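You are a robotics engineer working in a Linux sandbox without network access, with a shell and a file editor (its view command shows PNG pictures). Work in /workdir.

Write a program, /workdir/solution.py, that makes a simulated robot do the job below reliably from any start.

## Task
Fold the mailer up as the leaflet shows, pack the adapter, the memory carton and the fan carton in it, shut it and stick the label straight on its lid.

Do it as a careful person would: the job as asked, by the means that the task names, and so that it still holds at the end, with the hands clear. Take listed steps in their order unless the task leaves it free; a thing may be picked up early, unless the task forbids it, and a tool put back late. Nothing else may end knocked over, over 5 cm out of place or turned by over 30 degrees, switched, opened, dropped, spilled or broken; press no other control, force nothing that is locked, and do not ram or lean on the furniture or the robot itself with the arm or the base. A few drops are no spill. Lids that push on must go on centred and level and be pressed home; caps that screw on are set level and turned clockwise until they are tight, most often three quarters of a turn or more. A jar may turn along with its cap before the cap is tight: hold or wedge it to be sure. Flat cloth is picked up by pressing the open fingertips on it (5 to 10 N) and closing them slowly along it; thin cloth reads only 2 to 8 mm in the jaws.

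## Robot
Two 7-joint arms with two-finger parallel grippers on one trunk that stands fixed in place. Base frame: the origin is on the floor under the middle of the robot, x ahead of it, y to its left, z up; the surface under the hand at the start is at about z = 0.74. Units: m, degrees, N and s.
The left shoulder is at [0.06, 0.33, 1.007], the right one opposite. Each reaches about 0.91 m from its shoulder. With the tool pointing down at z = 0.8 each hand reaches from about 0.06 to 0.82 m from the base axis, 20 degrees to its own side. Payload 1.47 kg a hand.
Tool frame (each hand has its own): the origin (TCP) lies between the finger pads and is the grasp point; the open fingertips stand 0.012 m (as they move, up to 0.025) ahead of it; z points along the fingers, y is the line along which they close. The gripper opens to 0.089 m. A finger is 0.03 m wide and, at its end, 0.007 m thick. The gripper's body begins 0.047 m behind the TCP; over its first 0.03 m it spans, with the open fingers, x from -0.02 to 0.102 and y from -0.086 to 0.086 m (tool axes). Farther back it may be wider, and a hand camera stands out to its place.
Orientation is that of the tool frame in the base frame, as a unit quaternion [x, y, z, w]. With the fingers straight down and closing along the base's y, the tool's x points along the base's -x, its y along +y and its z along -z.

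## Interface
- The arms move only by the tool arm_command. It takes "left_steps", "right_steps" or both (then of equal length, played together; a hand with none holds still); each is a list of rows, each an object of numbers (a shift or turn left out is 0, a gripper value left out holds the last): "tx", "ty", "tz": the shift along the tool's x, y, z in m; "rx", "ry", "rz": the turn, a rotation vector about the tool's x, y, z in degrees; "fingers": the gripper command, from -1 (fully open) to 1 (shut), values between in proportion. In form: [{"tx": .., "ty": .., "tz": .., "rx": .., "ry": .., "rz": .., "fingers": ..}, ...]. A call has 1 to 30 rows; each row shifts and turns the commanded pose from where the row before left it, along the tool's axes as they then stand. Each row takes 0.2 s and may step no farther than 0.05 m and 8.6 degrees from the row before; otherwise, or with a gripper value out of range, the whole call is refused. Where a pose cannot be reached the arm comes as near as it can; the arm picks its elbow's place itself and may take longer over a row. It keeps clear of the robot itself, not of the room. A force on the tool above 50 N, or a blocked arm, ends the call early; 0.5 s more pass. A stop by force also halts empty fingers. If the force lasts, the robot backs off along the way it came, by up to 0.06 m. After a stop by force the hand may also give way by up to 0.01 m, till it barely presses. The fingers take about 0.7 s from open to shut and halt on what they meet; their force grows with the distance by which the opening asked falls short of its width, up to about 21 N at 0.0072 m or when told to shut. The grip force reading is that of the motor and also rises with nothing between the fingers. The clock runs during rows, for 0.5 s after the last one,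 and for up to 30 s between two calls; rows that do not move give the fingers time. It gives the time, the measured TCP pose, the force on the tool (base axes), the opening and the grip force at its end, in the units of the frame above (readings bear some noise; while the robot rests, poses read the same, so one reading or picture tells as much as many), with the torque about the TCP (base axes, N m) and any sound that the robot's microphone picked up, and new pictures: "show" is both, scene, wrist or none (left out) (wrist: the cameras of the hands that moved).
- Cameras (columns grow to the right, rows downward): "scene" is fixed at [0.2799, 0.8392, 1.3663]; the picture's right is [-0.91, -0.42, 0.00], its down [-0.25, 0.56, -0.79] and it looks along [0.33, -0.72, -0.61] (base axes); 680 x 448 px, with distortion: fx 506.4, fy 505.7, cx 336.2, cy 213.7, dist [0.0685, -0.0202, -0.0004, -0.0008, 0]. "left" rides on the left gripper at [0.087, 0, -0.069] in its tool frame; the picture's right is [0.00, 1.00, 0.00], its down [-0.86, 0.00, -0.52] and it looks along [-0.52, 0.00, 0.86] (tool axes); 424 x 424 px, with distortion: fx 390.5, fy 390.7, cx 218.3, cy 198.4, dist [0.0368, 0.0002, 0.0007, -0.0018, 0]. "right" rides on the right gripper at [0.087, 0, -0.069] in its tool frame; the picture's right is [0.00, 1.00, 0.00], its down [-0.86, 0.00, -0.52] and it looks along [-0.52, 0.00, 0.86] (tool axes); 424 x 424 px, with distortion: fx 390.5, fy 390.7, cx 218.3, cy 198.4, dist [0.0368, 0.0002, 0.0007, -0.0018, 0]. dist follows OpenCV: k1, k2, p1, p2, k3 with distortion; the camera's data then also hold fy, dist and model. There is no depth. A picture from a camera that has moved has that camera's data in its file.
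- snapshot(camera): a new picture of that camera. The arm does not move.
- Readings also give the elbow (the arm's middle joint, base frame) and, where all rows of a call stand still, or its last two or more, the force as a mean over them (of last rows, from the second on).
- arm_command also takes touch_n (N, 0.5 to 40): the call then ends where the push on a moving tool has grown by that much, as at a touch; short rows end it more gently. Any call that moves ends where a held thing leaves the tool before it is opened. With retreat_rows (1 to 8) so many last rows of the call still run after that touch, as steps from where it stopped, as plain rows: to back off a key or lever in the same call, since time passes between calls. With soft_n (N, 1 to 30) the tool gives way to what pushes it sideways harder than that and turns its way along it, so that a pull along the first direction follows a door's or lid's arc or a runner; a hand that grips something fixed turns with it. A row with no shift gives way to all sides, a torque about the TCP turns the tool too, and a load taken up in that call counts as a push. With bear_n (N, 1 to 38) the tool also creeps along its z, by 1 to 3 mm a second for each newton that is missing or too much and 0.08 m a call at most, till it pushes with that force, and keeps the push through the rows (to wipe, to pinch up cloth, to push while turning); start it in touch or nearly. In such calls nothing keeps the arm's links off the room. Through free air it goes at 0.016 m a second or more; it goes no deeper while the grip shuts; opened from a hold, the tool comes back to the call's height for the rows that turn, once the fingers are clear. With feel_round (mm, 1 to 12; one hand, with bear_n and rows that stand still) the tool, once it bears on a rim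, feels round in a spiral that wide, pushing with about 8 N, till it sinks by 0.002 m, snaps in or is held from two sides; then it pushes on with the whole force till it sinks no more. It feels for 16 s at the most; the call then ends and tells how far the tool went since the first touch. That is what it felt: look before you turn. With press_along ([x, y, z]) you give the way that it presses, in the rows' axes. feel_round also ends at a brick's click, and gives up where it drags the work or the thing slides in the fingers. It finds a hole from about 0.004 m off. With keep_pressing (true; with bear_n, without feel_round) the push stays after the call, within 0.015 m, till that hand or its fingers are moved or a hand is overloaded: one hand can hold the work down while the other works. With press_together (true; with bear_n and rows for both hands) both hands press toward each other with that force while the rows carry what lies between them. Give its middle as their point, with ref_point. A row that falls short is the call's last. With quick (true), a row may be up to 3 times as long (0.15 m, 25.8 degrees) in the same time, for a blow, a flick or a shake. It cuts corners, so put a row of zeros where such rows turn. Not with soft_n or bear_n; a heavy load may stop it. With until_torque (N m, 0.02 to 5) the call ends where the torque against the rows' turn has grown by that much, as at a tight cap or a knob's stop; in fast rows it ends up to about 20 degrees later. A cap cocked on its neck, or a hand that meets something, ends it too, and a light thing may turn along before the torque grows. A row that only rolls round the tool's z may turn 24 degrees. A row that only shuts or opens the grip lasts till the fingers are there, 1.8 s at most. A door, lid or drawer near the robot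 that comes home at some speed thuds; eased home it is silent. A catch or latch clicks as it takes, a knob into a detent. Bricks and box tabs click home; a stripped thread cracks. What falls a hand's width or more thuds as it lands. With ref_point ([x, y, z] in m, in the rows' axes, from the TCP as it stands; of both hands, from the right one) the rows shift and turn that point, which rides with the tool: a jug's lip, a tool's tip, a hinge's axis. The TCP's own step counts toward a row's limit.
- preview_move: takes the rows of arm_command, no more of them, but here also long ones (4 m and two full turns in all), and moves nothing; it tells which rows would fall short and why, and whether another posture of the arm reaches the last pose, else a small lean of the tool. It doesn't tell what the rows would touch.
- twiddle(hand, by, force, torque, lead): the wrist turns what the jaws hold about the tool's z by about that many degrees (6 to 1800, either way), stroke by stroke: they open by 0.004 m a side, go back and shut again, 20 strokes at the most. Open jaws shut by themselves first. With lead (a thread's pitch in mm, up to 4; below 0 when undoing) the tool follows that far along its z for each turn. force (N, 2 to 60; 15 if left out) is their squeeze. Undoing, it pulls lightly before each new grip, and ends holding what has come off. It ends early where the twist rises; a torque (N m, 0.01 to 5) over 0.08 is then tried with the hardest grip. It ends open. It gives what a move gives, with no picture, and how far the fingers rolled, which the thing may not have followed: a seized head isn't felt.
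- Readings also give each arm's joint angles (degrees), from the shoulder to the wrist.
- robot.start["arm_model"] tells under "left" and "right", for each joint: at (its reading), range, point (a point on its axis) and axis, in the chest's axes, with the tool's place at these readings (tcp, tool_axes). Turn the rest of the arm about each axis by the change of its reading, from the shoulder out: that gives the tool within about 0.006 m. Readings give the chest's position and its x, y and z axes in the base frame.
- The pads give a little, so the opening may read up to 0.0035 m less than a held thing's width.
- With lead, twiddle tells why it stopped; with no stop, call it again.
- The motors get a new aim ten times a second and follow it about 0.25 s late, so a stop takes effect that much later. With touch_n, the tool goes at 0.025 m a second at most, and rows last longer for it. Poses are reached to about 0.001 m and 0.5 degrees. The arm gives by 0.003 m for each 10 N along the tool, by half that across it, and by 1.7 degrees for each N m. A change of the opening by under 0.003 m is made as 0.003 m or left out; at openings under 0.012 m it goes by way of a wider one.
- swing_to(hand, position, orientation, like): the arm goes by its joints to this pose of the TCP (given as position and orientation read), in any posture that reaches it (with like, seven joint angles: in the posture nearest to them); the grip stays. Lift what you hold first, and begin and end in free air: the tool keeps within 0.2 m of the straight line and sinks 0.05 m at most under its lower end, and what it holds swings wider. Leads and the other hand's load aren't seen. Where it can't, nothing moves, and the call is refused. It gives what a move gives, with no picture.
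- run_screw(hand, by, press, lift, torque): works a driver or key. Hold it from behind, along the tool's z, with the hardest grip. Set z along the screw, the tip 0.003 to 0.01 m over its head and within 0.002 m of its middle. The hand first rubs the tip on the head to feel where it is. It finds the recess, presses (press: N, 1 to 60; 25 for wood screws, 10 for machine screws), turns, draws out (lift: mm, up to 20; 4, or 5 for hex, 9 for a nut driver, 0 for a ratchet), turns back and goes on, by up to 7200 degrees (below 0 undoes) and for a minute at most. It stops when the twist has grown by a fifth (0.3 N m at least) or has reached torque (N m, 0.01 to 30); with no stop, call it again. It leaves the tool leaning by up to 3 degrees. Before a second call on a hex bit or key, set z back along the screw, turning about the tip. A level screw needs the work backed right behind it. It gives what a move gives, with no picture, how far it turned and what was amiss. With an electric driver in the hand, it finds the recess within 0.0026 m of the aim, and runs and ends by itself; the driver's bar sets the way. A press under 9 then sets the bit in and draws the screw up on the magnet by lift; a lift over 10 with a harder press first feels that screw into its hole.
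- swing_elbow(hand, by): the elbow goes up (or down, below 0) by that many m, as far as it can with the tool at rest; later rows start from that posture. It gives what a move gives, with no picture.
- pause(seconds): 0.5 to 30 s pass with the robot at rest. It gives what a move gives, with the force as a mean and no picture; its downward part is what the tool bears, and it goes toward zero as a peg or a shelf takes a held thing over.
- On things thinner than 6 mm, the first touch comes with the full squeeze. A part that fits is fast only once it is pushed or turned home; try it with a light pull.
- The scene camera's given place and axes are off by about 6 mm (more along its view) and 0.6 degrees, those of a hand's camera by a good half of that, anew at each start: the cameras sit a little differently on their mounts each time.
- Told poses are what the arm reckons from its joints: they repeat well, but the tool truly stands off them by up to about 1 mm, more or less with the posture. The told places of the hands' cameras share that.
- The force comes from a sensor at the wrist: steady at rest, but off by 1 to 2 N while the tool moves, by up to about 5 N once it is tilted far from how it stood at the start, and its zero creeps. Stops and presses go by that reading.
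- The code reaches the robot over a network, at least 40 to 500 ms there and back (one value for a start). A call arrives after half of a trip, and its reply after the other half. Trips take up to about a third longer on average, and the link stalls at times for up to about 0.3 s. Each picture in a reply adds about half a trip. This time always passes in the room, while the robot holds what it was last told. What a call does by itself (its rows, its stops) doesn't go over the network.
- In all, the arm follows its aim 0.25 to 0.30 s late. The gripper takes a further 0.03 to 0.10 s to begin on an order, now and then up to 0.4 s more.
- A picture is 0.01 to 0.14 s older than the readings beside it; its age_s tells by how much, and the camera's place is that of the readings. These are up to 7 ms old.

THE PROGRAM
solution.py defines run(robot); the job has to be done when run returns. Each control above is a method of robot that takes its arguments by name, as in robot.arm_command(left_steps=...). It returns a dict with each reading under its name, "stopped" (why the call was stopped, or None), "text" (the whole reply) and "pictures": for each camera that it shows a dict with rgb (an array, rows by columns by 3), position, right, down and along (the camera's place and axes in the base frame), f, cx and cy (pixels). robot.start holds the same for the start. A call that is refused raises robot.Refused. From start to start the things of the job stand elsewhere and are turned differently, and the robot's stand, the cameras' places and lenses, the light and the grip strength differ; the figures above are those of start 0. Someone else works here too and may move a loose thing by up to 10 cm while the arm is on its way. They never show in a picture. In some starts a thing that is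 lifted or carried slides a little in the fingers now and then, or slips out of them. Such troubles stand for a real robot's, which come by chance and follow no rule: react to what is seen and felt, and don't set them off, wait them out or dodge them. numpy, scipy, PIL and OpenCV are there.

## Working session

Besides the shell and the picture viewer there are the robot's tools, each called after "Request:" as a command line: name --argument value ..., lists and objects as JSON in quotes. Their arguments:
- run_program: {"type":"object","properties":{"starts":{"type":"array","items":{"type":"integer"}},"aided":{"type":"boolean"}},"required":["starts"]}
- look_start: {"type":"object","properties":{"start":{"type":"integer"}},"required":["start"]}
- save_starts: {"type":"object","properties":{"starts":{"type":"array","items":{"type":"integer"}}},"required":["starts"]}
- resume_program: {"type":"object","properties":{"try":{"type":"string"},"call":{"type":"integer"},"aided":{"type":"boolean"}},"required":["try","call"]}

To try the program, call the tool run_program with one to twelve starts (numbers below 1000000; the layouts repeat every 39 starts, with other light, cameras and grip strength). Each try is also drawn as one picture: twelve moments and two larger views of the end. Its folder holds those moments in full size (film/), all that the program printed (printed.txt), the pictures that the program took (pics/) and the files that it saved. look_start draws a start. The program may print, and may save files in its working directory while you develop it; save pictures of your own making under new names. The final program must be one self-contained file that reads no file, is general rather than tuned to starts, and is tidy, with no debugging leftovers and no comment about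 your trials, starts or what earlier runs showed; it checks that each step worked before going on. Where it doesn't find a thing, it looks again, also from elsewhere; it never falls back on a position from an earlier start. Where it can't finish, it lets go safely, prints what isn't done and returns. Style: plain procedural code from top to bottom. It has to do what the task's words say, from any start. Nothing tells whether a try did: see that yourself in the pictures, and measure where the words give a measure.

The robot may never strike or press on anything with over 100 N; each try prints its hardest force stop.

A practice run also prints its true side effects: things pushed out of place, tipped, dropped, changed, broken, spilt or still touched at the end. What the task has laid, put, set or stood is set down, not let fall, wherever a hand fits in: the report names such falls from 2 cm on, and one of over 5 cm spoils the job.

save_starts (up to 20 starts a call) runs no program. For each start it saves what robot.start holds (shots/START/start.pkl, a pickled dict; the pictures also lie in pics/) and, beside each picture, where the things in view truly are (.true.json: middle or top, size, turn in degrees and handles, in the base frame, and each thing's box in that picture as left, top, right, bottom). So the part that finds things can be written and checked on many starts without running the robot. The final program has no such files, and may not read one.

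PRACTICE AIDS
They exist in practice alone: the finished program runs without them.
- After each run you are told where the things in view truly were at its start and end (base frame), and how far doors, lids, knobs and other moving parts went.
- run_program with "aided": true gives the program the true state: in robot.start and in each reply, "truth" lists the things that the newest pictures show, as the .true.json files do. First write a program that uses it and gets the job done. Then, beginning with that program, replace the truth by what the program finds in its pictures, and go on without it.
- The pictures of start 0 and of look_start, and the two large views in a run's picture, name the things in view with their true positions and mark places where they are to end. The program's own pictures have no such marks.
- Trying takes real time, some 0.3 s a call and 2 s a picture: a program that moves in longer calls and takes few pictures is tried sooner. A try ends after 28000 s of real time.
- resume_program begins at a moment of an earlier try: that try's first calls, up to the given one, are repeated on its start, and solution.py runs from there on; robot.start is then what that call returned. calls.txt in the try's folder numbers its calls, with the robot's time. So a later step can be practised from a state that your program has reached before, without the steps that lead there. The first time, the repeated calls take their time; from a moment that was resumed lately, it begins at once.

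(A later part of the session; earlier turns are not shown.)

Request:
run_program --starts '[273,274,275,276,277,278,279,280,281,282,283,284]'

```text
start 273: the program ran to its end; ended at 1282 s after 710 calls; force stops 0; side effects: none; picture: runs/118_start273/film.png
truly, at the start (base frame, m): mailer middle [0.518, 0.094, 0.741], turned -49.0 degrees; adapter middle [0.559, 0.488, 0.758], turned 87.0 degrees; mailer inside top [0.521, 0.097, 0.743], turned -49.0 degrees; memory carton middle [0.635, 0.484, 0.754], turned 87.0 degrees; fan carton middle [0.716, 0.48, 0.755], turned 87.0 degrees; label middle [0.659, -0.167, 0.815], turned -99.0 degrees; mailer front wall middle [0.45, 0.035, 0.741], turned to 0.0 degrees (shut 90.0, open 0.0); mailer right front ear middle [0.527, -0.052, 0.741], turned to -0.0 degrees (shut 90.0, open 0.0); mailer right outer wall middle [0.6, 0.0, 0.741], turned to -0.0 degrees (shut 90.0, open 0.0); mailer right wall top middle [0.623, -0.026, 0.741], turned to 0.0 degrees (shut 90.0, open 0.0); mailer left front ear middle [0.375, 0.123, 0.741], turned to -0.0 degrees (shut 90.0, open 0.0); mailer right inner wall middle [0.646, -0.052, 0.741], turned to 0.0 degrees (shut 90.0, open 0.0); mailer left outer wall middle [0.436, 0.189, 0.741], turned to -0.0 degrees (shut 90.0, open 0.0); mailer back wall middle [0.587, 0.154, 0.741], turned to -0.0 degrees (shut 90.0, open 0.0); mailer right back ear middle [0.662, 0.065, 0.741], turned to 0.0 degrees (shut 90.0, open 0.0); mailer left wall top middle [0.413, 0.215, 0.741], turned to 0.0 degrees (shut 90.0, open 0.0)
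truly, at the end (base frame, m): label middle [0.518, 0.002, 0.804], turned -87.0 degrees; mailer right wall top middle [0.521, -0.068, 0.805], turned to 87.6 degrees (shut 90.0, open 0.0); mailer left wall top middle [0.512, 0.112, 0.804], turned to 93.1 degrees (shut 90.0, open 0.0); mailer right outer wall middle [0.521, -0.072, 0.773], turned to 89.6 degrees (shut 90.0, open 0.0); mailer right lid wing middle [0.522, -0.058, 0.779], turned to 94.1 degrees (shut 90.0, open 0.0); mailer right inner wall middle [0.521, -0.064, 0.774], turned to 91.7 degrees (shut 90.0, open 0.0); mailer left lid wing middle [0.514, 0.103, 0.779], turned to 91.6 degrees (shut 90.0, open 0.0); mailer left outer wall middle [0.512, 0.115, 0.773], turned to 89.6 degrees (shut 90.0, open 0.0); mailer lid middle [0.517, 0.022, 0.802], turned to 91.5 degrees (shut 90.0, open 0.0); label feeder middle [0.696, -0.173, 0.777], turned -99.0 degrees; mailer front wall middle [0.457, 0.019, 0.773], turned to 89.4 degrees (shut 90.0, open 0.0); mailer tuck flap middle [0.461, 0.019, 0.772], turned to 88.1 degrees (shut 90.0, open 0.0); red plug middle [0.511, -0.422, 0.745], turned 7.0 degrees; yellow plug middle [0.557, -0.415, 0.746], turned 7.0 degrees; blue plug middle [0.464, -0.428, 0.744], turned 7.0 degrees; mailer back wall middle [0.575, 0.025, 0.773], turned to 90.8 degrees (shut 90.0, open 0.0)
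truly, parts that move: mailer front wall turns from 90 (shut) to 0 (open) degrees: 0 at the start, 0 to 125.4 on the way, 89.4 at the end; mailer right front ear turns from 90 (shut) to 0 (open) degrees: -0 at the start, -1.4 to 155.4 on the way, 89.5 at the end; mailer right outer wall turns from 90 (shut) to 0 (open) degrees: -0 at the start, -0.7 to 90.4 on the way, 89.6 at the end; mailer right wall top turns from 90 (shut) to 0 (open) degrees: 0 at the start, -0.1 to 99.5 on the way, 87.6 at the end; mailer left front ear turns from 90 (shut) to 0 (open) degrees: -0 at the start, -1.5 to 158 on the way, 89.5 at the end; mailer right inner wall turns from 90 (shut) to 0 (open) degrees: 0 at the start, 0 to 110.1 on the way, 91.7 at the end; mailer left outer wall turns from 90 (shut) to 0 (open) degrees: -0 at the start, -0 to 90.4 on the way, 89.6 at the end; mailer back wall turns from 90 (shut) to 0 (open) degrees: -0 at the start, -0 to 159.9 on the way, 90.8 at the end
The mailer is folded, packed, shut and labelled.

start 274: the program ran to its end; ended at 1157 s after 681 calls; force stops 0; side effects: none; picture: runs/118_start274/film.png
truly, at the start (base frame, m): mailer middle [0.487, -0.04, 0.741], turned -63.0 degrees; adapter middle [0.724, 0.233, 0.758], turned -99.0 degrees; mailer inside top [0.491, -0.038, 0.743], turned -63.0 degrees; memory carton middle [0.649, 0.245, 0.754], turned -99.0 degrees; fan carton middle [0.569, 0.258, 0.755], turned -99.0 degrees; label middle [0.58, -0.322, 0.815], turned -108.0 degrees; mailer right front ear middle [0.46, -0.184, 0.741], turned to -0.0 degrees (shut 90.0, open 0.0); mailer front wall middle [0.407, -0.081, 0.741], turned to 0.0 degrees (shut 90.0, open 0.0); mailer right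 outer wall middle [0.544, -0.151, 0.741], turned to -0.0 degrees (shut 90.0, open 0.0); mailer right wall top middle [0.56, -0.183, 0.741], turned to 0.0 degrees (shut 90.0, open 0.0); mailer right inner wall middle [0.575, -0.213, 0.741], turned to 0.0 degrees (shut 90.0, open 0.0); mailer right back ear middle [0.619, -0.103, 0.741], turned to 0.0 degrees (shut 90.0, open 0.0); mailer left front ear middle [0.355, 0.023, 0.741], turned to -0.0 degrees (shut 90.0, open 0.0); mailer back wall middle [0.568, 0.001, 0.741], turned to -0.0 degrees (shut 90.0, open 0.0); mailer left outer wall middle [0.43, 0.071, 0.741], turned to -0.0 degrees (shut 90.0, open 0.0); mailer left inner wall middle [0.399, 0.133, 0.741], turned to 0.0 degrees (shut 90.0, open 0.0)
truly, at the end (base frame, m): label middle [0.514, 0.009, 0.804], turned -88.0 degrees; mailer right wall top middle [0.517, -0.06, 0.805], turned to 85.5 degrees (shut 90.0, open 0.0); mailer left wall top middle [0.511, 0.12, 0.804], turned to 91.2 degrees (shut 90.0, open 0.0); mailer right outer wall middle [0.517, -0.063, 0.773], turned to 89.6 degrees (shut 90.0, open 0.0); mailer right lid wing middle [0.517, -0.049, 0.779], turned to 95.7 degrees (shut 90.0, open 0.0); mailer right inner wall middle [0.516, -0.056, 0.774], turned to 93.8 degrees (shut 90.0, open 0.0); mailer left outer wall middle [0.511, 0.124, 0.773], turned to 89.6 degrees (shut 90.0, open 0.0); mailer left lid wing middle [0.513, 0.11, 0.779], turned to 95.4 degrees (shut 90.0, open 0.0); label feeder middle [0.615, -0.334, 0.777], turned -108.0 degrees; mailer lid middle [0.515, 0.03, 0.802], turned to 91.5 degrees (shut 90.0, open 0.0); mailer front wall middle [0.455, 0.029, 0.773], turned to 89.4 degrees (shut 90.0, open 0.0); mailer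 tuck flap middle [0.458, 0.029, 0.772], turned to 88.1 degrees (shut 90.0, open 0.0); grey work tray middle [0.643, 0.246, 0.744], turned -99.0 degrees; mailer back wall middle [0.573, 0.032, 0.773], turned to 90.8 degrees (shut 90.0, open 0.0)
truly, parts that move: mailer right front ear turns from 90 (shut) to 0 (open) degrees: -0 at the start, -1.5 to 155.6 on the way, 89.5 at the end; mailer front wall turns from 90 (shut) to 0 (open) degrees: 0 at the start, 0 to 125.2 on the way, 89.4 at the end; mailer right outer wall turns from 90 (shut) to 0 (open) degrees: -0 at the start, -0.2 to 90.4 on the way, 89.6 at the end; mailer right wall top turns from 90 (shut) to 0 (open) degrees: 0 at the start, -0.1 to 99.5 on the way, 85.5 at the end; mailer right inner wall turns from 90 (shut) to 0 (open) degrees: 0 at the start, 0 to 109.6 on the way, 93.8 at the end; mailer right back ear turns from 90 (shut) to 0 (open) degrees: 0 at the start, -69.4 to 158.7 on the way, 89.5 at the end; mailer left front ear turns from 90 (shut) to 0 (open) degrees: -0 at the start, -1.4 to 156.3 on the way, 89.5 at the end; mailer back wall turns from 90 (shut) to 0 (open) degrees: -0 at the start, -0 to 160 on the way, 90.8 at the end
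The mailer is folded, packed, shut and labelled.

start 275: the program ran to its end; ended at 1085 s after 653 calls; force stops 0; side effects: none; picture: runs/118_start275/film.png
truly, at the start (base frame, m): mailer middle [0.5, -0.113, 0.741], turned -121.0 degrees; adapter middle [0.725, 0.214, 0.758], turned 1.0 degrees; mailer inside top [0.503, -0.115, 0.743], turned -121.0 degrees; memory carton middle [0.726, 0.138, 0.754], turned 1.0 degrees; fan carton middle [0.728, 0.057, 0.755], turned 1.0 degrees; label middle [0.513, -0.477, 0.815], turned -120.0 degrees; mailer left front ear middle [0.483, 0.033, 0.741], turned to -0.0 degrees (shut 90.0, open 0.0); mailer right outer wall middle [0.436, -0.22, 0.741], turned to -0.0 degrees (shut 90.0, open 0.0); mailer right wall top middle [0.418, -0.25, 0.741], turned to 0.0 degrees (shut 90.0, open 0.0); mailer right inner wall middle [0.4, -0.279, 0.741], turned to 0.0 degrees (shut 90.0, open 0.0); mailer right front ear middle [0.364, -0.166, 0.741], turned to -0.0 degrees (shut 90.0, open 0.0); mailer left wall top middle [0.582, 0.024, 0.741], turned to 0.0 degrees (shut 90.0, open 0.0); mailer left inner wall middle [0.6, 0.054, 0.741], turned to 0.0 degrees (shut 90.0, open 0.0); mailer left outer wall middle [0.564, -0.006, 0.741], turned to -0.0 degrees (shut 90.0, open 0.0); mailer front wall middle [0.423, -0.066, 0.741], turned to 0.0 degrees (shut 90.0, open 0.0); mailer right back ear middle [0.517, -0.258, 0.741], turned to 0.0 degrees (shut 90.0, open 0.0)
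truly, at the end (base frame, m): label middle [0.518, 0.008, 0.804], turned -90.0 degrees; mailer right wall top middle [0.519, -0.061, 0.805], turned to 87.9 degrees (shut 90.0, open 0.0); mailer left wall top middle [0.517, 0.119, 0.805], turned to 89.3 degrees (shut 90.0, open 0.0); mailer right outer wall middle [0.519, -0.065, 0.773], turned to 89.6 degrees (shut 90.0, open 0.0); mailer right lid wing middle [0.52, -0.052, 0.779], turned to 93.0 degrees (shut 90.0, open 0.0); mailer right inner wall middle [0.519, -0.058, 0.774], turned to 91.4 degrees (shut 90.0, open 0.0); mailer left lid wing middle [0.518, 0.111, 0.779], turned to 90.7 degrees (shut 90.0, open 0.0); mailer left outer wall middle [0.517, 0.122, 0.773], turned to 89.6 degrees (shut 90.0, open 0.0); mailer lid middle [0.519, 0.029, 0.802], turned to 91.5 degrees (shut 90.0, open 0.0); mailer front wall middle [0.459, 0.028, 0.773], turned to 89.4 degrees (shut 90.0, open 0.0); mailer tuck flap middle [0.462, 0.028, 0.772], turned to 88.1 degrees (shut 90.0, open 0.0); mailer back wall middle [0.576, 0.029, 0.773], turned to 90.8 degrees (shut 90.0, open 0.0); label feeder middle [0.545, -0.496, 0.777], turned -120.0 degrees; grey work tray middle [0.727, 0.132, 0.744], turned 1.0 degrees
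truly, parts that move: mailer left front ear turns from 90 (shut) to 0 (open) degrees: -0 at the start, -1.5 to 157.5 on the way, 89.5 at the end; mailer right outer wall turns from 90 (shut) to 0 (open) degrees: -0 at the start, -0.3 to 90.4 on the way, 89.6 at the end; mailer right wall top turns from 90 (shut) to 0 (open) degrees: 0 at the start, 0 to 99.4 on the way, 87.9 at the end; mailer right inner wall turns from 90 (shut) to 0 (open) degrees: 0 at the start, 0 to 109.7 on the way, 91.4 at the end; mailer right front ear turns from 90 (shut) to 0 (open) degrees: -0 at the start, -1.4 to 154 on the way, 89.5 at the end; mailer left wall top turns from 90 (shut) to 0 (open) degrees: 0 at the start, -0.1 to 99.3 on the way, 89.3 at the end; mailer left inner wall turns from 90 (shut) to 0 (open) degrees: 0 at the start, 0 to 109 on the way, 90 at the end; mailer left outer wall turns from 90 (shut) to 0 (open) degrees: -0 at the start, -0 to 90.4 on the way, 89.6 at the end
The mailer is folded, packed, shut and labelled.

start 276: the program ran to its end; ended at 1188 s after 693 calls; force stops 0; side effects: none; picture: runs/118_start276/film.png
truly, at the start (base frame, m): mailer middle [0.541, -0.109, 0.741], turned -98.0 degrees; adapter middle [0.889, 0.161, 0.758], turned -111.0 degrees; mailer inside top [0.545, -0.11, 0.743], turned -98.0 degrees; memory carton middle [0.818, 0.189, 0.754], turned -111.0 degrees; fan carton middle [0.743, 0.217, 0.755], turned -111.0 degrees; label middle [0.658, -0.451, 0.815], turned -110.0 degrees; mailer right outer wall middle [0.523, -0.233, 0.741], turned to -0.0 degrees (shut 90.0, open 0.0); mailer right wall top middle [0.517, -0.267, 0.741], turned to 0.0 degrees (shut 90.0, open 0.0); mailer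 right back ear middle [0.612, -0.237, 0.741], turned to 0.0 degrees (shut 90.0, open 0.0); mailer right front ear middle [0.436, -0.211, 0.741], turned to -0.0 degrees (shut 90.0, open 0.0); mailer right inner wall middle [0.512, -0.301, 0.741], turned to 0.0 degrees (shut 90.0, open 0.0); mailer front wall middle [0.452, -0.096, 0.741], turned to 0.0 degrees (shut 90.0, open 0.0); mailer back wall middle [0.631, -0.123, 0.741], turned to -0.0 degrees (shut 90.0, open 0.0); mailer right lid wing middle [0.704, -0.24, 0.741], turned to 0.0 degrees (shut 90.0, open 0.0); mailer lid middle [0.719, -0.136, 0.741], turned to -0.0 degrees (shut 90.0, open 0.0); mailer left outer wall middle [0.559, 0.014, 0.741], turned to -0.0 degrees (shut 90.0, open 0.0)
truly, at the end (base frame, m): label middle [0.544, -0.006, 0.804], turned -90.0 degrees; mailer right wall top middle [0.545, -0.076, 0.804], turned to 90.8 degrees (shut 90.0, open 0.0); mailer left wall top middle [0.545, 0.104, 0.805], turned to 89.2 degrees (shut 90.0, open 0.0); mailer right outer wall middle [0.545, -0.08, 0.773], turned to 89.6 degrees (shut 90.0, open 0.0); mailer right lid wing middle [0.546, -0.066, 0.779], turned to 94.4 degrees (shut 90.0, open 0.0); mailer right inner wall middle [0.545, -0.073, 0.773], turned to 88.6 degrees (shut 90.0, open 0.0); mailer left lid wing middle [0.546, 0.095, 0.779], turned to 92.1 degrees (shut 90.0, open 0.0); mailer left outer wall middle [0.545, 0.107, 0.773], turned to 89.6 degrees (shut 90.0, open 0.0); mailer lid middle [0.546, 0.014, 0.802], turned to 91.5 degrees (shut 90.0, open 0.0); mailer front wall middle [0.486, 0.014, 0.773], turned to 89.4 degrees (shut 90.0, open 0.0); mailer tuck flap middle [0.489, 0.014, 0.772], turned to 88.1 degrees (shut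 90.0, open 0.0); mailer back wall middle [0.604, 0.014, 0.773], turned to 90.8 degrees (shut 90.0, open 0.0); label feeder middle [0.692, -0.464, 0.777], turned -110.0 degrees
truly, parts that move: mailer right outer wall turns from 90 (shut) to 0 (open) degrees: -0 at the start, -0 to 90.4 on the way, 89.6 at the end; mailer right wall top turns from 90 (shut) to 0 (open) degrees: 0 at the start, 0 to 99.2 on the way, 90.8 at the end; mailer right back ear turns from 90 (shut) to 0 (open) degrees: 0 at the start, -60.5 to 161.2 on the way, 89.5 at the end; mailer right front ear turns from 90 (shut) to 0 (open) degrees: -0 at the start, -1.5 to 155.4 on the way, 89.5 at the end; mailer right inner wall turns from 90 (shut) to 0 (open) degrees: 0 at the start, 0 to 110.2 on the way, 88.6 at the end; mailer front wall turns from 90 (shut) to 0 (open) degrees: 0 at the start, 0 to 124.9 on the way, 89.4 at the end; mailer back wall turns from 90 (shut) to 0 (open) degrees: -0 at the start, -0 to 158 on the way, 90.8 at the end; mailer right lid wing turns from 90 (shut) to 0 (open) degrees: 0 at the start, 0 to 164.6 on the way, 94.4 at the end
The mailer is folded, packed, shut and labelled.

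start 277: the program ran to its end; ended at 1202 s after 672 calls; force stops 0; side effects: none; picture: runs/118_start277/film.png
truly, at the start (base frame, m): mailer middle [0.44, 0.252, 0.741], turned -107.0 degrees; adapter middle [0.477, 0.554, 0.758], turned -69.0 degrees; mailer inside top [0.443, 0.25, 0.743], turned -107.0 degrees; memory carton middle [0.406, 0.528, 0.754], turned -69.0 degrees; fan carton middle [0.33, 0.499, 0.755], turned -69.0 degrees; label middle [0.504, -0.14, 0.815], turned -74.0 degrees; mailer left front ear middle [0.388, 0.389, 0.741], turned to -0.0 degrees (shut 90.0, open 0.0); mailer right inner wall middle [0.383, 0.066, 0.741], turned to 0.0 degrees (shut 90.0, open 0.0); mailer right wall top middle [0.393, 0.099, 0.741], turned to 0.0 degrees (shut 90.0, open 0.0); mailer right outer wall middle [0.403, 0.132, 0.741], turned to -0.0 degrees (shut 90.0, open 0.0); grey work tray middle [0.4, 0.526, 0.744], turned -69.0 degrees; mailer left outer wall middle [0.476, 0.371, 0.741], turned to -0.0 degrees (shut 90.0, open 0.0); mailer left wall top middle [0.486, 0.404, 0.741], turned to 0.0 degrees (shut 90.0, open 0.0); mailer left inner wall middle [0.497, 0.437, 0.741], turned to 0.0 degrees (shut 90.0, open 0.0); mailer right back ear middle [0.491, 0.114, 0.741], turned to 0.0 degrees (shut 90.0, open 0.0); mailer right front ear middle [0.32, 0.167, 0.741], turned to -0.0 degrees (shut 90.0, open 0.0)
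truly, at the end (base frame, m): label middle [0.504, 0.091, 0.804], turned -88.0 degrees; label feeder middle [0.54, -0.13, 0.777], turned -74.0 degrees; mailer right wall top middle [0.509, 0.024, 0.805], turned to 86.5 degrees (shut 90.0, open 0.0); mailer left wall top middle [0.501, 0.204, 0.804], turned to 93.3 degrees (shut 90.0, open 0.0); mailer right outer wall middle [0.509, 0.021, 0.773], turned to 89.6 degrees (shut 90.0, open 0.0); mailer right lid wing middle [0.509, 0.034, 0.779], turned to 95.0 degrees (shut 90.0, open 0.0); mailer right inner wall middle [0.509, 0.028, 0.774], turned to 92.9 degrees (shut 90.0, open 0.0); mailer left lid wing middle [0.503, 0.195, 0.779], turned to 92.3 degrees (shut 90.0, open 0.0); mailer left outer wall middle [0.501, 0.208, 0.773], turned to 89.6 degrees (shut 90.0, open 0.0); mailer lid middle [0.506, 0.114, 0.802], turned to 91.5 degrees (shut 90.0, open 0.0); mailer front wall middle [0.446, 0.112, 0.773], turned to 89.4 degrees (shut 90.0, open 0.0); mailer tuck flap middle [0.449, 0.112, 0.772], turned to 88.1 degrees (shut 90.0, open 0.0); mailer back wall middle [0.564, 0.117, 0.773], turned to 90.8 degrees (shut 90.0, open 0.0); yellow plug middle [0.529, -0.364, 0.746], turned 10.0 degrees; red plug middle [0.483, -0.375, 0.745], turned 10.0 degrees; grey work tray middle [0.4, 0.526, 0.744], turned -69.0 degrees
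truly, parts that move: mailer left front ear turns from 90 (shut) to 0 (open) degrees: -0 at the start, -1.5 to 158.1 on the way, 89.5 at the end; mailer right inner wall turns from 90 (shut) to 0 (open) degrees: 0 at the start, 0 to 109.2 on the way, 92.9 at the end; mailer right wall top turns from 90 (shut) to 0 (open) degrees: 0 at the start, -0.1 to 99.4 on the way, 86.5 at the end; mailer right outer wall turns from 90 (shut) to 0 (open) degrees: -0 at the start, -0.2 to 90.4 on the way, 89.6 at the end; mailer left outer wall turns from 90 (shut) to 0 (open) degrees: -0 at the start, -0 to 90.4 on the way, 89.6 at the end; mailer left wall top turns from 90 (shut) to 0 (open) degrees: 0 at the start, 0 to 99.3 on the way, 93.3 at the end; mailer left inner wall turns from 90 (shut) to 0 (open) degrees: 0 at the start, 0 to 106.6 on the way, 86 at the end; mailer right back ear turns from 90 (shut) to 0 (open) degrees: 0 at the start, -72.3 to 158.9 on the way, 89.5 at the end
The mailer is folded, packed, shut and labelled.

start 278: the program ran to its end; ended at 1315 s after 656 calls; force stops 0; side effects: none; picture: runs/118_start278/film.png
truly, at the start (base frame, m): mailer middle [0.549, 0.051, 0.741], turned -118.0 degrees; adapter middle [0.714, 0.374, 0.758], turned -82.0 degrees; mailer inside top [0.553, 0.049, 0.743], turned -118.0 degrees; memory carton middle [0.638, 0.364, 0.754], turned -82.0 degrees; fan carton middle [0.558, 0.353, 0.755], turned -82.0 degrees; label middle [0.666, -0.316, 0.815], turned -84.0 degrees; mailer right inner wall middle [0.458, -0.121, 0.741], turned to 0.0 degrees (shut 90.0, open 0.0); mailer right wall top middle [0.474, -0.09, 0.741], turned to 0.0 degrees (shut 90.0, open 0.0); mailer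 right front ear middle [0.416, -0.01, 0.741], turned to -0.0 degrees (shut 90.0, open 0.0); mailer right outer wall middle [0.491, -0.059, 0.741], turned to -0.0 degrees (shut 90.0, open 0.0); mailer left front ear middle [0.525, 0.195, 0.741], turned to -0.0 degrees (shut 90.0, open 0.0); grey work tray middle [0.632, 0.363, 0.744], turned -82.0 degrees; mailer right back ear middle [0.574, -0.094, 0.741], turned to 0.0 degrees (shut 90.0, open 0.0); mailer front wall middle [0.47, 0.093, 0.741], turned to 0.0 degrees (shut 90.0, open 0.0); mailer left inner wall middle [0.641, 0.222, 0.741], turned to 0.0 degrees (shut 90.0, open 0.0); mailer left wall top middle [0.625, 0.192, 0.741], turned to 0.0 degrees (shut 90.0, open 0.0)
truly, at the end (base frame, m): label middle [0.523, 0.009, 0.804], turned -88.0 degrees; mailer right wall top middle [0.526, -0.06, 0.805], turned to 89.2 degrees (shut 90.0, open 0.0); mailer left wall top middle [0.519, 0.12, 0.805], turned to 85.1 degrees (shut 90.0, open 0.0); mailer right outer wall middle [0.526, -0.064, 0.773], turned to 89.6 degrees (shut 90.0, open 0.0); mailer right lid wing middle [0.527, -0.051, 0.779], turned to 93.1 degrees (shut 90.0, open 0.0); mailer right inner wall middle [0.526, -0.057, 0.774], turned to 90.1 degrees (shut 90.0, open 0.0); mailer left outer wall middle [0.519, 0.123, 0.773], turned to 89.6 degrees (shut 90.0, open 0.0); mailer left lid wing middle [0.52, 0.11, 0.779], turned to 92.9 degrees (shut 90.0, open 0.0); mailer left inner wall middle [0.519, 0.116, 0.774], turned to 94.2 degrees (shut 90.0, open 0.0); mailer lid middle [0.523, 0.03, 0.802], turned to 91.4 degrees (shut 90.0, open 0.0); mailer front wall middle [0.463, 0.027, 0.773], turned to 89.4 degrees (shut 90.0, open 0.0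); mailer tuck flap middle [0.466, 0.027, 0.772], turned to 88.2 degrees (shut 90.0, open 0.0); label feeder middle [0.703, -0.312, 0.777], turned -84.0 degrees; mailer back wall middle [0.581, 0.032, 0.773], turned to 90.9 degrees (shut 90.0, open 0.0); grey work tray middle [0.632, 0.363, 0.744], turned -82.0 degrees
truly, parts that move: mailer right inner wall turns from 90 (shut) to 0 (open) degrees: 0 at the start, 0 to 108 on the way, 90.1 at the end; mailer right wall top turns from 90 (shut) to 0 (open) degrees: 0 at the start, -0.1 to 99.3 on the way, 89.2 at the end; mailer right front ear turns from 90 (shut) to 0 (open) degrees: -0 at the start, -1.5 to 156.3 on the way, 89.5 at the end; mailer right outer wall turns from 90 (shut) to 0 (open) degrees: -0 at the start, -0 to 90.4 on the way, 89.6 at the end; mailer left front ear turns from 90 (shut) to 0 (open) degrees: -0 at the start, -1.5 to 156.5 on the way, 89.5 at the end; mailer right back ear turns from 90 (shut) to 0 (open) degrees: 0 at the start, -72.1 to 159.2 on the way, 89.5 at the end; mailer front wall turns from 90 (shut) to 0 (open) degrees: 0 at the start, 0 to 125.4 on the way, 89.4 at the end; mailer left inner wall turns from 90 (shut) to 0 (open) degrees: 0 at the start, 0 to 106.8 on the way, 94.2 at the end
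The mailer is folded, packed, shut and labelled.

start 279: the program ran to its end; ended at 1137 s after 632 calls; force stops 0; side effects: none; picture: runs/118_start279/film.png
truly, at the start (base frame, m): mailer middle [0.421, 0.153, 0.741], turned -80.0 degrees; adapter middle [0.408, 0.443, 0.758], turned 98.0 degrees; mailer inside top [0.424, 0.154, 0.743], turned -80.0 degrees; memory carton middle [0.483, 0.454, 0.754], turned 98.0 degrees; fan carton middle [0.564, 0.465, 0.755], turned 98.0 degrees; label middle [0.695, -0.173, 0.815], turned -103.0 degrees; grey work tray middle [0.489, 0.454, 0.744], turned 98.0 degrees; mailer left inner wall middle [0.388, 0.344, 0.741], turned to 0.0 degrees (shut 90.0, open 0.0); mailer left wall top middle [0.393, 0.311, 0.741], turned to 0.0 degrees (shut 90.0, open 0.0); mailer left back ear middle [0.489, 0.283, 0.741], turned to 0.0 degrees (shut 90.0, open 0.0); mailer left outer wall middle [0.399, 0.276, 0.741], turned to -0.0 degrees (shut 90.0, open 0.0); mailer right inner wall middle [0.454, -0.038, 0.741], turned to 0.0 degrees (shut 90.0, open 0.0); mailer right wall top middle [0.448, -0.005, 0.741], turned to 0.0 degrees (shut 90.0, open 0.0); mailer right outer wall middle [0.442, 0.03, 0.741], turned to -0.0 degrees (shut 90.0, open 0.0); mailer left lid wing middle [0.58, 0.287, 0.741], turned to 0.0 degrees (shut 90.0, open 0.0); mailer right back ear middle [0.528, 0.054, 0.741], turned to 0.0 degrees (shut 90.0, open 0.0)
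truly, at the end (base frame, m): label middle [0.524, 0.003, 0.804], turned -88.0 degrees; mailer right wall top middle [0.526, -0.068, 0.804], turned to 93.1 degrees (shut 90.0, open 0.0); mailer left wall top middle [0.517, 0.112, 0.805], turned to 87.6 degrees (shut 90.0, open 0.0); mailer right outer wall middle [0.527, -0.072, 0.773], turned to 89.6 degrees (shut 90.0, open 0.0); mailer right lid wing middle [0.527, -0.058, 0.779], turned to 94.4 degrees (shut 90.0, open 0.0); mailer right inner wall middle [0.526, -0.064, 0.773], turned to 86.3 degrees (shut 90.0, open 0.0); mailer left lid wing middle [0.518, 0.103, 0.779], turned to 90.9 degrees (shut 90.0, open 0.0); mailer left outer wall middle [0.516, 0.115, 0.773], turned to 89.6 degrees (shut 90.0, open 0.0); mailer lid middle [0.522, 0.022, 0.802], turned to 91.5 degrees (shut 90.0, open 0.0); mailer front wall middle [0.462, 0.019, 0.773], turned to 89.4 degrees (shut 90.0, open 0.0); mailer tuck flap middle [0.465, 0.019, 0.772], turned to 88.1 degrees (shut 90.0, open 0.0); label feeder middle [0.73, -0.181, 0.777], turned -104.0 degrees; blue plug middle [0.503, -0.432, 0.744], turned 10.0 degrees; red plug middle [0.549, -0.423, 0.745], turned 10.0 degrees; yellow plug middle [0.595, -0.413, 0.746], turned 10.0 degrees; mailer back wall middle [0.58, 0.025, 0.773], turned to 90.8 degrees (shut 90.0, open 0.0)
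truly, parts that move: mailer left inner wall turns from 90 (shut) to 0 (open) degrees: 0 at the start, 0 to 109.9 on the way, 91.8 at the end; mailer left wall top turns from 90 (shut) to 0 (open) degrees: 0 at the start, 0 to 99.4 on the way, 87.6 at the end; mailer left back ear turns from 90 (shut) to 0 (open) degrees: 0 at the start, -63.6 to 153.6 on the way, 89.5 at the end; mailer left outer wall turns from 90 (shut) to 0 (open) degrees: -0 at the start, -0.2 to 90.4 on the way, 89.6 at the end; mailer right inner wall turns from 90 (shut) to 0 (open) degrees: 0 at the start, 0 to 110.2 on the way, 86.3 at the end; mailer right wall top turns from 90 (shut) to 0 (open) degrees: 0 at the start, -0.1 to 99.2 on the way, 93.1 at the end; mailer right outer wall turns from 90 (shut) to 0 (open) degrees: -0 at the start, -0.1 to 90.4 on the way, 89.6 at the end; mailer left lid wing turns from 90 (shut) to 0 (open) degrees: 0 at the start, -10.6 to 164 on the way, 90.9 at the end
The mailer is folded, packed, shut and labelled.

start 280: the program ran to its end; ended at 1288 s after 645 calls; force stops 0; side effects: none; picture: runs/118_start280/film.png
truly, at the start (base frame, m): mailer middle [0.584, 0.012, 0.741], turned -89.0 degrees; adapter middle [0.697, 0.35, 0.758], turned 105.0 degrees; mailer inside top [0.588, 0.013, 0.743], turned -89.0 degrees; memory carton middle [0.77, 0.37, 0.754], turned 105.0 degrees; fan carton middle [0.848, 0.391, 0.755], turned 105.0 degrees; label middle [0.737, -0.265, 0.815], turned -72.0 degrees; mailer right front ear middle [0.496, -0.105, 0.741], turned to -0.0 degrees (shut 90.0, open 0.0); mailer front wall middle [0.493, 0.011, 0.741], turned to -0.0 degrees (shut 90.0, open 0.0); mailer right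 outer wall middle [0.585, -0.113, 0.741], turned to -0.0 degrees (shut 90.0, open 0.0); mailer left front ear middle [0.493, 0.128, 0.741], turned to -0.0 degrees (shut 90.0, open 0.0); mailer right wall top middle [0.585, -0.147, 0.741], turned to 0.0 degrees (shut 90.0, open 0.0); mailer right inner wall middle [0.586, -0.182, 0.741], turned to 0.0 degrees (shut 90.0, open 0.0); mailer left outer wall middle [0.582, 0.137, 0.741], turned to -0.0 degrees (shut 90.0, open 0.0); mailer right back ear middle [0.674, -0.103, 0.741], turned to 0.0 degrees (shut 90.0, open 0.0); mailer back wall middle [0.674, 0.013, 0.741], turned to -0.0 degrees (shut 90.0, open 0.0); mailer left wall top middle [0.582, 0.172, 0.741], turned to 0.0 degrees (shut 90.0, open 0.0)
truly, at the end (base frame, m): label middle [0.575, -0.002, 0.804], turned -90.0 degrees; mailer right wall top middle [0.576, -0.07, 0.805], turned to 87.4 degrees (shut 90.0, open 0.0); mailer left wall top middle [0.573, 0.11, 0.805], turned to 82.7 degrees (shut 90.0, open 0.0); mailer right outer wall middle [0.576, -0.074, 0.773], turned to 89.6 degrees (shut 90.0, open 0.0); mailer right lid wing middle [0.577, -0.06, 0.779], turned to 95.9 degrees (shut 90.0, open 0.0); mailer right inner wall middle [0.576, -0.067, 0.774], turned to 91.9 degrees (shut 90.0, open 0.0); mailer left lid wing middle [0.575, 0.101, 0.779], turned to 92.6 degrees (shut 90.0, open 0.0); mailer left outer wall middle [0.573, 0.113, 0.773], turned to 89.6 degrees (shut 90.0, open 0.0); mailer left inner wall middle [0.573, 0.106, 0.774], turned to 96.6 degrees (shut 90.0, open 0.0); mailer lid middle [0.575, 0.02, 0.802], turned to 91.5 degrees (shut 90.0, open 0.0); mailer front wall middle [0.515, 0.019, 0.773], turned to 89.4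 degrees (shut 90.0, open 0.0); mailer tuck flap middle [0.519, 0.019, 0.772], turned to 88.1 degrees (shut 90.0, open 0.0); label feeder middle [0.772, -0.253, 0.777], turned -72.0 degrees; mailer back wall middle [0.633, 0.021, 0.773], turned to 90.8 degrees (shut 90.0, open 0.0); blue plug middle [0.525, -0.507, 0.744], turned 0.0 degrees; red plug middle [0.572, -0.507, 0.745], turned 0.0 degrees
truly, parts that move: mailer right front ear turns from 90 (shut) to 0 (open) degrees: -0 at the start, -1.4 to 154.8 on the way, 89.5 at the end; mailer front wall turns from 90 (shut) to 0 (open) degrees: -0 at the start, -0 to 125.4 on the way, 89.4 at the end; mailer right outer wall turns from 90 (shut) to 0 (open) degrees: -0 at the start, -0.6 to 90.4 on the way, 89.6 at the end; mailer left front ear turns from 90 (shut) to 0 (open) degrees: -0 at the start, -1.5 to 157.7 on the way, 89.5 at the end; mailer right wall top turns from 90 (shut) to 0 (open) degrees: 0 at the start, -0.1 to 99.4 on the way, 87.4 at the end; mailer right inner wall turns from 90 (shut) to 0 (open) degrees: 0 at the start, 0 to 110.1 on the way, 91.9 at the end; mailer left outer wall turns from 90 (shut) to 0 (open) degrees: -0 at the start, -0 to 90.4 on the way, 89.6 at the end; mailer right back ear turns from 90 (shut) to 0 (open) degrees: 0 at the start, -69.1 to 160.3 on the way, 89.5 at the end
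The mailer is folded, packed, shut and labelled.

start 281: the program ran to its end; ended at 1130 s after 651 calls; force stops 0; side effects: none; picture: runs/118_start281/film.png
truly, at the start (base frame, m): mailer middle [0.554, 0.133, 0.741], turned -71.0 degrees; adapter middle [0.607, 0.432, 0.758], turned -88.0 degrees; mailer inside top [0.558, 0.134, 0.743], turned -71.0 degrees; memory carton middle [0.531, 0.429, 0.754], turned -88.0 degrees; fan carton middle [0.45, 0.425, 0.755], turned -88.0 degrees; label middle [0.732, -0.088, 0.815], turned -85.0 degrees; mailer right front ear middle [0.507, -0.005, 0.741], turned to -0.0 degrees (shut 90.0, open 0.0); mailer right outer wall middle [0.594, 0.015, 0.741], turned to -0.0 degrees (shut 90.0, open 0.0); mailer right wall top middle [0.605, -0.018, 0.741], turned to 0.0 degrees (shut 90.0, open 0.0); mailer front wall middle [0.469, 0.105, 0.741], turned to 0.0 degrees (shut 90.0, open 0.0); mailer right inner wall middle [0.616, -0.051, 0.741], turned to 0.0 degrees (shut 90.0, open 0.0); mailer right back ear middle [0.676, 0.051, 0.741], turned to 0.0 degrees (shut 90.0, open 0.0); mailer left inner wall middle [0.493, 0.317, 0.741], turned to 0.0 degrees (shut 90.0, open 0.0); mailer left wall top middle [0.504, 0.285, 0.741], turned to 0.0 degrees (shut 90.0, open 0.0); grey work tray middle [0.525, 0.428, 0.744], turned -88.0 degrees; mailer back wall middle [0.64, 0.162, 0.741], turned to -0.0 degrees (shut 90.0, open 0.0)
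truly, at the end (base frame, m): label middle [0.537, 0.029, 0.804], turned -90.0 degrees; mailer right wall top middle [0.535, -0.042, 0.804], turned to 90.9 degrees (shut 90.0, open 0.0); mailer left wall top middle [0.537, 0.139, 0.804], turned to 90.7 degrees (shut 90.0, open 0.0); mailer right outer wall middle [0.535, -0.045, 0.773], turned to 89.6 degrees (shut 90.0, open 0.0); mailer right lid wing middle [0.536, -0.032, 0.779], turned to 93.7 degrees (shut 90.0, open 0.0); mailer right inner wall middle [0.535, -0.038, 0.773], turned to 88.5 degrees (shut 90.0, open 0.0); mailer left lid wing middle [0.537, 0.129, 0.779], turned to 93.6 degrees (shut 90.0, open 0.0); mailer left outer wall middle [0.537, 0.142, 0.773], turned to 89.6 degrees (shut 90.0, open 0.0); mailer left inner wall middle [0.537, 0.135, 0.773], turned to 88.6 degrees (shut 90.0, open 0.0); mailer lid middle [0.537, 0.049, 0.802], turned to 91.4 degrees (shut 90.0, open 0.0); mailer front wall middle [0.477, 0.049, 0.773], turned to 89.4 degrees (shut 90.0, open 0.0); mailer tuck flap middle [0.48, 0.049, 0.772], turned to 88.1 degrees (shut 90.0, open 0.0); grey work tray middle [0.525, 0.428, 0.744], turned -88.0 degrees; mailer back wall middle [0.594, 0.048, 0.773], turned to 90.9 degrees (shut 90.0, open 0.0); blue plug middle [0.571, -0.441, 0.744], turned 12.0 degrees; red plug middle [0.617, -0.431, 0.745], turned 12.0 degrees
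truly, parts that move: mailer right front ear turns from 90 (shut) to 0 (open) degrees: -0 at the start, -1.5 to 156.4 on the way, 89.5 at the end; mailer right outer wall turns from 90 (shut) to 0 (open) degrees: -0 at the start, -0.5 to 90.4 on the way, 89.6 at the end; mailer right wall top turns from 90 (shut) to 0 (open) degrees: 0 at the start, -0.1 to 99.4 on the way, 90.9 at the end; mailer front wall turns from 90 (shut) to 0 (open) degrees: 0 at the start, 0 to 125.5 on the way, 89.4 at the end; mailer right inner wall turns from 90 (shut) to 0 (open) degrees: 0 at the start, 0 to 109.4 on the way, 88.5 at the end; mailer right back ear turns from 90 (shut) to 0 (open) degrees: 0 at the start, -71.4 to 160 on the way, 89.5 at the end; mailer left inner wall turns from 90 (shut) to 0 (open) degrees: 0 at the start, 0 to 108.9 on the way, 88.6 at the end; mailer left wall top turns from 90 (shut) to 0 (open) degrees: 0 at the start, 0 to 99.4 on the way, 90.7 at the end
The mailer is folded, packed, shut and labelled.

start 282: the program ran to its end; ended at 1148 s after 631 calls; force stops 0; side effects: none; picture: runs/118_start282/film.png
truly, at the start (base frame, m): mailer middle [0.559, 0.122, 0.741], turned -82.0 degrees; adapter middle [0.473, 0.404, 0.758], turned 93.0 degrees; mailer inside top [0.563, 0.122, 0.743], turned -82.0 degrees; memory carton middle [0.549, 0.408, 0.754], turned 93.0 degrees; fan carton middle [0.629, 0.411, 0.755], turned 93.0 degrees; label middle [0.691, -0.186, 0.815], turned -126.0 degrees; mailer right front ear middle [0.488, -0.006, 0.741], turned to -0.0 degrees (shut 90.0, open 0.0); mailer right wall top middle [0.582, -0.036, 0.741], turned to 0.0 degrees (shut 90.0, open 0.0); mailer right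 inner wall middle [0.587, -0.07, 0.741], turned to 0.0 degrees (shut 90.0, open 0.0); grey work tray middle [0.555, 0.408, 0.744], turned 93.0 degrees; mailer right outer wall middle [0.577, -0.002, 0.741], turned to -0.0 degrees (shut 90.0, open 0.0); mailer left inner wall middle [0.532, 0.314, 0.741], turned to 0.0 degrees (shut 90.0, open 0.0); mailer front wall middle [0.47, 0.109, 0.741], turned to 0.0 degrees (shut 90.0, open 0.0); mailer left wall top middle [0.537, 0.28, 0.741], turned to 0.0 degrees (shut 90.0, open 0.0); mailer left front ear middle [0.455, 0.224, 0.741], turned to -0.0 degrees (shut 90.0, open 0.0); mailer left outer wall middle [0.542, 0.246, 0.741], turned to -0.0 degrees (shut 90.0, open 0.0)
truly, at the end (base frame, m): label middle [0.524, 0.003, 0.804], turned -88.0 degrees; mailer right wall top middle [0.527, -0.069, 0.805], turned to 89.5 degrees (shut 90.0, open 0.0); mailer left wall top middle [0.519, 0.111, 0.804], turned to 91.7 degrees (shut 90.0, open 0.0); mailer right outer wall middle [0.527, -0.073, 0.773], turned to 89.6 degrees (shut 90.0, open 0.0); mailer right lid wing middle [0.527, -0.059, 0.779], turned to 96.1 degrees (shut 90.0, open 0.0); mailer right inner wall middle [0.527, -0.066, 0.774], turned to 89.8 degrees (shut 90.0, open 0.0); mailer left outer wall middle [0.518, 0.114, 0.773], turned to 89.6 degrees (shut 90.0, open 0.0); mailer left lid wing middle [0.52, 0.101, 0.779], turned to 94.4 degrees (shut 90.0, open 0.0); mailer lid middle [0.523, 0.021, 0.802], turned to 91.5 degrees (shut 90.0, open 0.0); label feeder middle [0.721, -0.208, 0.777], turned -126.0 degrees; mailer front wall middle [0.463, 0.018, 0.773], turned to 89.4 degrees (shut 90.0, open 0.0); mailer tuck flap middle [0.466, 0.018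, 0.772], turned to 88.1 degrees (shut 90.0, open 0.0); mailer back wall middle [0.581, 0.023, 0.773], turned to 90.9 degrees (shut 90.0, open 0.0); grey work tray middle [0.554, 0.408, 0.744], turned 93.0 degrees; blue plug middle [0.479, -0.471, 0.744], turned 2.0 degrees; red plug middle [0.526, -0.47, 0.745], turned 2.0 degrees
truly, parts that move: mailer right front ear turns from 90 (shut) to 0 (open) degrees: -0 at the start, -1.4 to 158.8 on the way, 89.5 at the end; mailer right wall top turns from 90 (shut) to 0 (open) degrees: 0 at the start, -0.1 to 99.3 on the way, 89.5 at the end; mailer right inner wall turns from 90 (shut) to 0 (open) degrees: 0 at the start, 0 to 107.9 on the way, 89.8 at the end; mailer right outer wall turns from 90 (shut) to 0 (open) degrees: -0 at the start, -0 to 90.4 on the way, 89.6 at the end; mailer left inner wall turns from 90 (shut) to 0 (open) degrees: 0 at the start, 0 to 109.6 on the way, 87.6 at the end; mailer front wall turns from 90 (shut) to 0 (open) degrees: 0 at the start, 0 to 125 on the way, 89.4 at the end; mailer left wall top turns from 90 (shut) to 0 (open) degrees: 0 at the start, 0 to 99.5 on the way, 91.7 at the end; mailer left front ear turns from 90 (shut) to 0 (open) degrees: -0 at the start, -1.5 to 157.6 on the way, 89.5 at the end
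The mailer is folded, packed, shut and labelled.

start 283: the program ran to its end; ended at 1303 s after 693 calls; force stops 0; side effects: none; picture: runs/118_start283/film.png
truly, at the start (base frame, m): mailer middle [0.546, -0.138, 0.741], turned -115.0 degrees; adapter middle [0.531, 0.211, 0.758], turned 90.0 degrees; mailer inside top [0.55, -0.14, 0.743], turned -115.0 degrees; memory carton middle [0.607, 0.21, 0.754], turned 90.0 degrees; fan carton middle [0.688, 0.21, 0.755], turned 90.0 degrees; label middle [0.613, -0.419, 0.815], turned -115.0 degrees; mailer right front ear middle [0.416, -0.206, 0.741], turned to -0.0 degrees (shut 90.0, open 0.0); mailer right outer wall middle [0.494, -0.252, 0.741], turned to -0.0 degrees (shut 90.0, open 0.0); mailer right wall top middle [0.479, -0.283, 0.741], turned to 0.0 degrees (shut 90.0, open 0.0); mailer right inner wall middle [0.465, -0.315, 0.741], turned to 0.0 degrees (shut 90.0, open 0.0); grey work tray middle [0.613, 0.21, 0.744], turned 90.0 degrees; mailer front wall middle [0.464, -0.1, 0.741], turned to 0.0 degrees (shut 90.0, open 0.0); mailer left front ear middle [0.514, 0.005, 0.741], turned to -0.0 degrees (shut 90.0, open 0.0); mailer right back ear middle [0.578, -0.281, 0.741], turned to 0.0 degrees (shut 90.0, open 0.0); mailer left inner wall middle [0.628, 0.038, 0.741], turned to 0.0 degrees (shut 90.0, open 0.0); mailer left wall top middle [0.613, 0.007, 0.741], turned to 0.0 degrees (shut 90.0, open 0.0)
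truly, at the end (base frame, m): label middle [0.517, -0.012, 0.804], turned -88.0 degrees; mailer right wall top middle [0.519, -0.082, 0.805], turned to 89.3 degrees (shut 90.0, open 0.0); mailer left wall top middle [0.509, 0.098, 0.805], turned to 87.9 degrees (shut 90.0, open 0.0); mailer right outer wall middle [0.519, -0.085, 0.773], turned to 89.6 degrees (shut 90.0, open 0.0); mailer right lid wing middle [0.519, -0.071, 0.779], turned to 95.4 degrees (shut 90.0, open 0.0); mailer right inner wall middle [0.518, -0.078, 0.774], turned to 90.1 degrees (shut 90.0, open 0.0); mailer left outer wall middle [0.509, 0.102, 0.773], turned to 89.6 degrees (shut 90.0, open 0.0); mailer left lid wing middle [0.511, 0.089, 0.779], turned to 93.6 degrees (shut 90.0, open 0.0); mailer left inner wall middle [0.51, 0.095, 0.774], turned to 91.4 degrees (shut 90.0, open 0.0); mailer lid middle [0.515, 0.008, 0.802], turned to 91.5 degrees (shut 90.0, open 0.0); mailer front wall middle [0.455, 0.005, 0.773], turned to 89.4 degrees (shut 90.0, open 0.0); mailer tuck flap middle [0.458, 0.006, 0.772], turned to 88.1 degrees (shut 90.0, open 0.0); grey work tray middle [0.613, 0.21, 0.744], turned 90.0 degrees; mailer back wall middle [0.572, 0.011, 0.773], turned to 90.8 degrees (shut 90.0, open 0.0); label feeder middle [0.646, -0.435, 0.777], turned -115.0 degrees
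truly, parts that move: mailer right front ear turns from 90 (shut) to 0 (open) degrees: -0 at the start, -1.5 to 155.9 on the way, 89.5 at the end; mailer right outer wall turns from 90 (shut) to 0 (open) degrees: -0 at the start, -0 to 90.4 on the way, 89.6 at the end; mailer right wall top turns from 90 (shut) to 0 (open) degrees: 0 at the start, 0 to 99.3 on the way, 89.3 at the end; mailer right inner wall turns from 90 (shut) to 0 (open) degrees: 0 at the start, 0 to 99.6 on the way, 90.1 at the end; mailer front wall turns from 90 (shut) to 0 (open) degrees: 0 at the start, 0 to 124.9 on the way, 89.4 at the end; mailer left front ear turns from 90 (shut) to 0 (open) degrees: -0 at the start, -1.4 to 157.8 on the way, 89.5 at the end; mailer right back ear turns from 90 (shut) to 0 (open) degrees: 0 at the start, -72.4 to 159 on the way, 89.5 at the end; mailer left inner wall turns from 90 (shut) to 0 (open) degrees: 0 at the start, 0 to 109.8 on the way, 91.4 at the end
The mailer is folded, packed, shut and labelled.

start 284: the program ran to its end; ended at 1162 s after 662 calls; force stops 0; side effects: none; picture: runs/118_start284/film.png
truly, at the start (base frame, m): mailer middle [0.48, 0.011, 0.741], turned -96.0 degrees; adapter middle [0.737, 0.413, 0.758], turned -10.0 degrees; mailer inside top [0.484, 0.01, 0.743], turned -96.0 degrees; memory carton middle [0.724, 0.338, 0.754], turned -10.0 degrees; fan carton middle [0.71, 0.258, 0.755], turned -10.0 degrees; label middle [0.677, -0.213, 0.815], turned -123.0 degrees; mailer right outer wall middle [0.468, -0.114, 0.741], turned to -0.0 degrees (shut 90.0, open 0.0); mailer right wall top middle [0.464, -0.148, 0.741], turned to 0.0 degrees (shut 90.0, open 0.0); mailer right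 inner wall middle [0.461, -0.182, 0.741], turned to 0.0 degrees (shut 90.0, open 0.0); mailer right front ear middle [0.38, -0.096, 0.741], turned to -0.0 degrees (shut 90.0, open 0.0); mailer right back ear middle [0.557, -0.114, 0.741], turned to 0.0 degrees (shut 90.0, open 0.0); mailer front wall middle [0.39, 0.02, 0.741], turned to -0.0 degrees (shut 90.0, open 0.0); mailer back wall middle [0.57, 0.002, 0.741], turned to -0.0 degrees (shut 90.0, open 0.0); mailer right lid wing middle [0.649, -0.112, 0.741], turned to 0.0 degrees (shut 90.0, open 0.0); mailer lid middle [0.659, -0.007, 0.741], turned to -0.0 degrees (shut 90.0, open 0.0); label feeder middle [0.708, -0.233, 0.777], turned -123.0 degrees
truly, at the end (base frame, m): label middle [0.509, 0.005, 0.804], turned -90.0 degrees; mailer right wall top middle [0.512, -0.067, 0.805], turned to 89.5 degrees (shut 90.0, open 0.0); mailer left wall top middle [0.512, 0.113, 0.804], turned to 91.7 degrees (shut 90.0, open 0.0); mailer right outer wall middle [0.512, -0.07, 0.773], turned to 89.6 degrees (shut 90.0, open 0.0); mailer right lid wing middle [0.513, -0.057, 0.779], turned to 94.4 degrees (shut 90.0, open 0.0); mailer right inner wall middle [0.512, -0.063, 0.774], turned to 89.8 degrees (shut 90.0, open 0.0); mailer left lid wing middle [0.513, 0.105, 0.779], turned to 91.1 degrees (shut 90.0, open 0.0); mailer left outer wall middle [0.512, 0.117, 0.773], turned to 89.6 degrees (shut 90.0, open 0.0); mailer lid middle [0.513, 0.023, 0.802], turned to 91.5 degrees (shut 90.0, open 0.0); mailer front wall middle [0.453, 0.023, 0.773], turned to 89.4 degrees (shut 90.0, open 0.0); mailer tuck flap middle [0.456, 0.023, 0.772], turned to 88.1 degrees (shut 90.0, open 0.0); label feeder middle [0.708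, -0.233, 0.777], turned -123.0 degrees; mailer back wall middle [0.571, 0.023, 0.773], turned to 90.8 degrees (shut 90.0, open 0.0); grey work tray middle [0.723, 0.332, 0.744], turned -10.0 degrees; blue plug middle [0.441, -0.525, 0.744], turned -1.0 degrees; red plug middle [0.488, -0.525, 0.745], turned -1.0 degrees
truly, parts that move: mailer right outer wall turns from 90 (shut) to 0 (open) degrees: -0 at the start, -0.8 to 90.4 on the way, 89.6 at the end; mailer right wall top turns from 90 (shut) to 0 (open) degrees: 0 at the start, -0.1 to 99.5 on the way, 89.5 at the end; mailer right inner wall turns from 90 (shut) to 0 (open) degrees: 0 at the start, 0 to 110.5 on the way, 89.8 at the end; mailer right front ear turns from 90 (shut) to 0 (open) degrees: -0 at the start, -1.5 to 156.8 on the way, 89.5 at the end; mailer right back ear turns from 90 (shut) to 0 (open) degrees: 0 at the start, -57.4 to 158.7 on the way, 89.5 at the end; mailer front wall turns from 90 (shut) to 0 (open) degrees: -0 at the start, -0 to 125 on the way, 89.4 at the end; mailer back wall turns from 90 (shut) to 0 (open) degrees: -0 at the start, -0 to 157.2 on the way, 90.8 at the end; mailer right lid wing turns from 90 (shut) to 0 (open) degrees: 0 at the start, 0 to 163.9 on the way, 94.4 at the end
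The mailer is folded, packed, shut and labelled.
```

```bash
cd /workdir && cmp solution.py final_118.py && echo same; ls runs/118_start273 ; ls runs/118_start273/pics | tail -8; head -5 runs/118_start273/calls.txt; grep -c . runs/118_start273/calls.txt; cat runs/118_start273/pics/$(ls runs/118_start273/pics | grep json | tail -1); ls tools
```

```text
same
calls.txt
film
film.png
pics
printed.txt
solution.py
686_left.json
686_left.png
760_left.json
760_left.png
764_right.json
764_right.png
768_right.json
768_right.png
1 3.8 s swing_to
2 4.8 s arm_command
3 5.8 s arm_command
4 6.2 s snapshot
5 10.0 s swing_to
710
{"position": [0.4961, -0.0003, 1.1055], "right": [0.6041, -0.796, 0.037], "down": [-0.794, -0.6052, -0.0567], "along": [0.0674, 0.0048, -0.9977], "f": 390.5, "cx": 218.3, "cy": 198.4, "fy": 390.7, "dist": [0.0368, 0.0002, 0.0007, -0.0018, 0], "model": "radial", "age_s": 0.019}all.pkl
arms.py
cal.pkl
cloud.py
clutter.py
cr.py
dry.py
edges.json
edges.py
far.py
feas.pkl
feas.py
geo.py
grip.py
ik.pkl
ik2.py
ikfit.py
lay.py
lay2.py
miss.py
mock.py
mont.py
opt.py
pv.py
q.py
rect.py
s2.py
sheet.py
sides.py
summ.py
t1.py
t2.py
t3.py
t4.py
tint.py
topv.py
ts.py
vis.py
vt2.py
zero.py
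```

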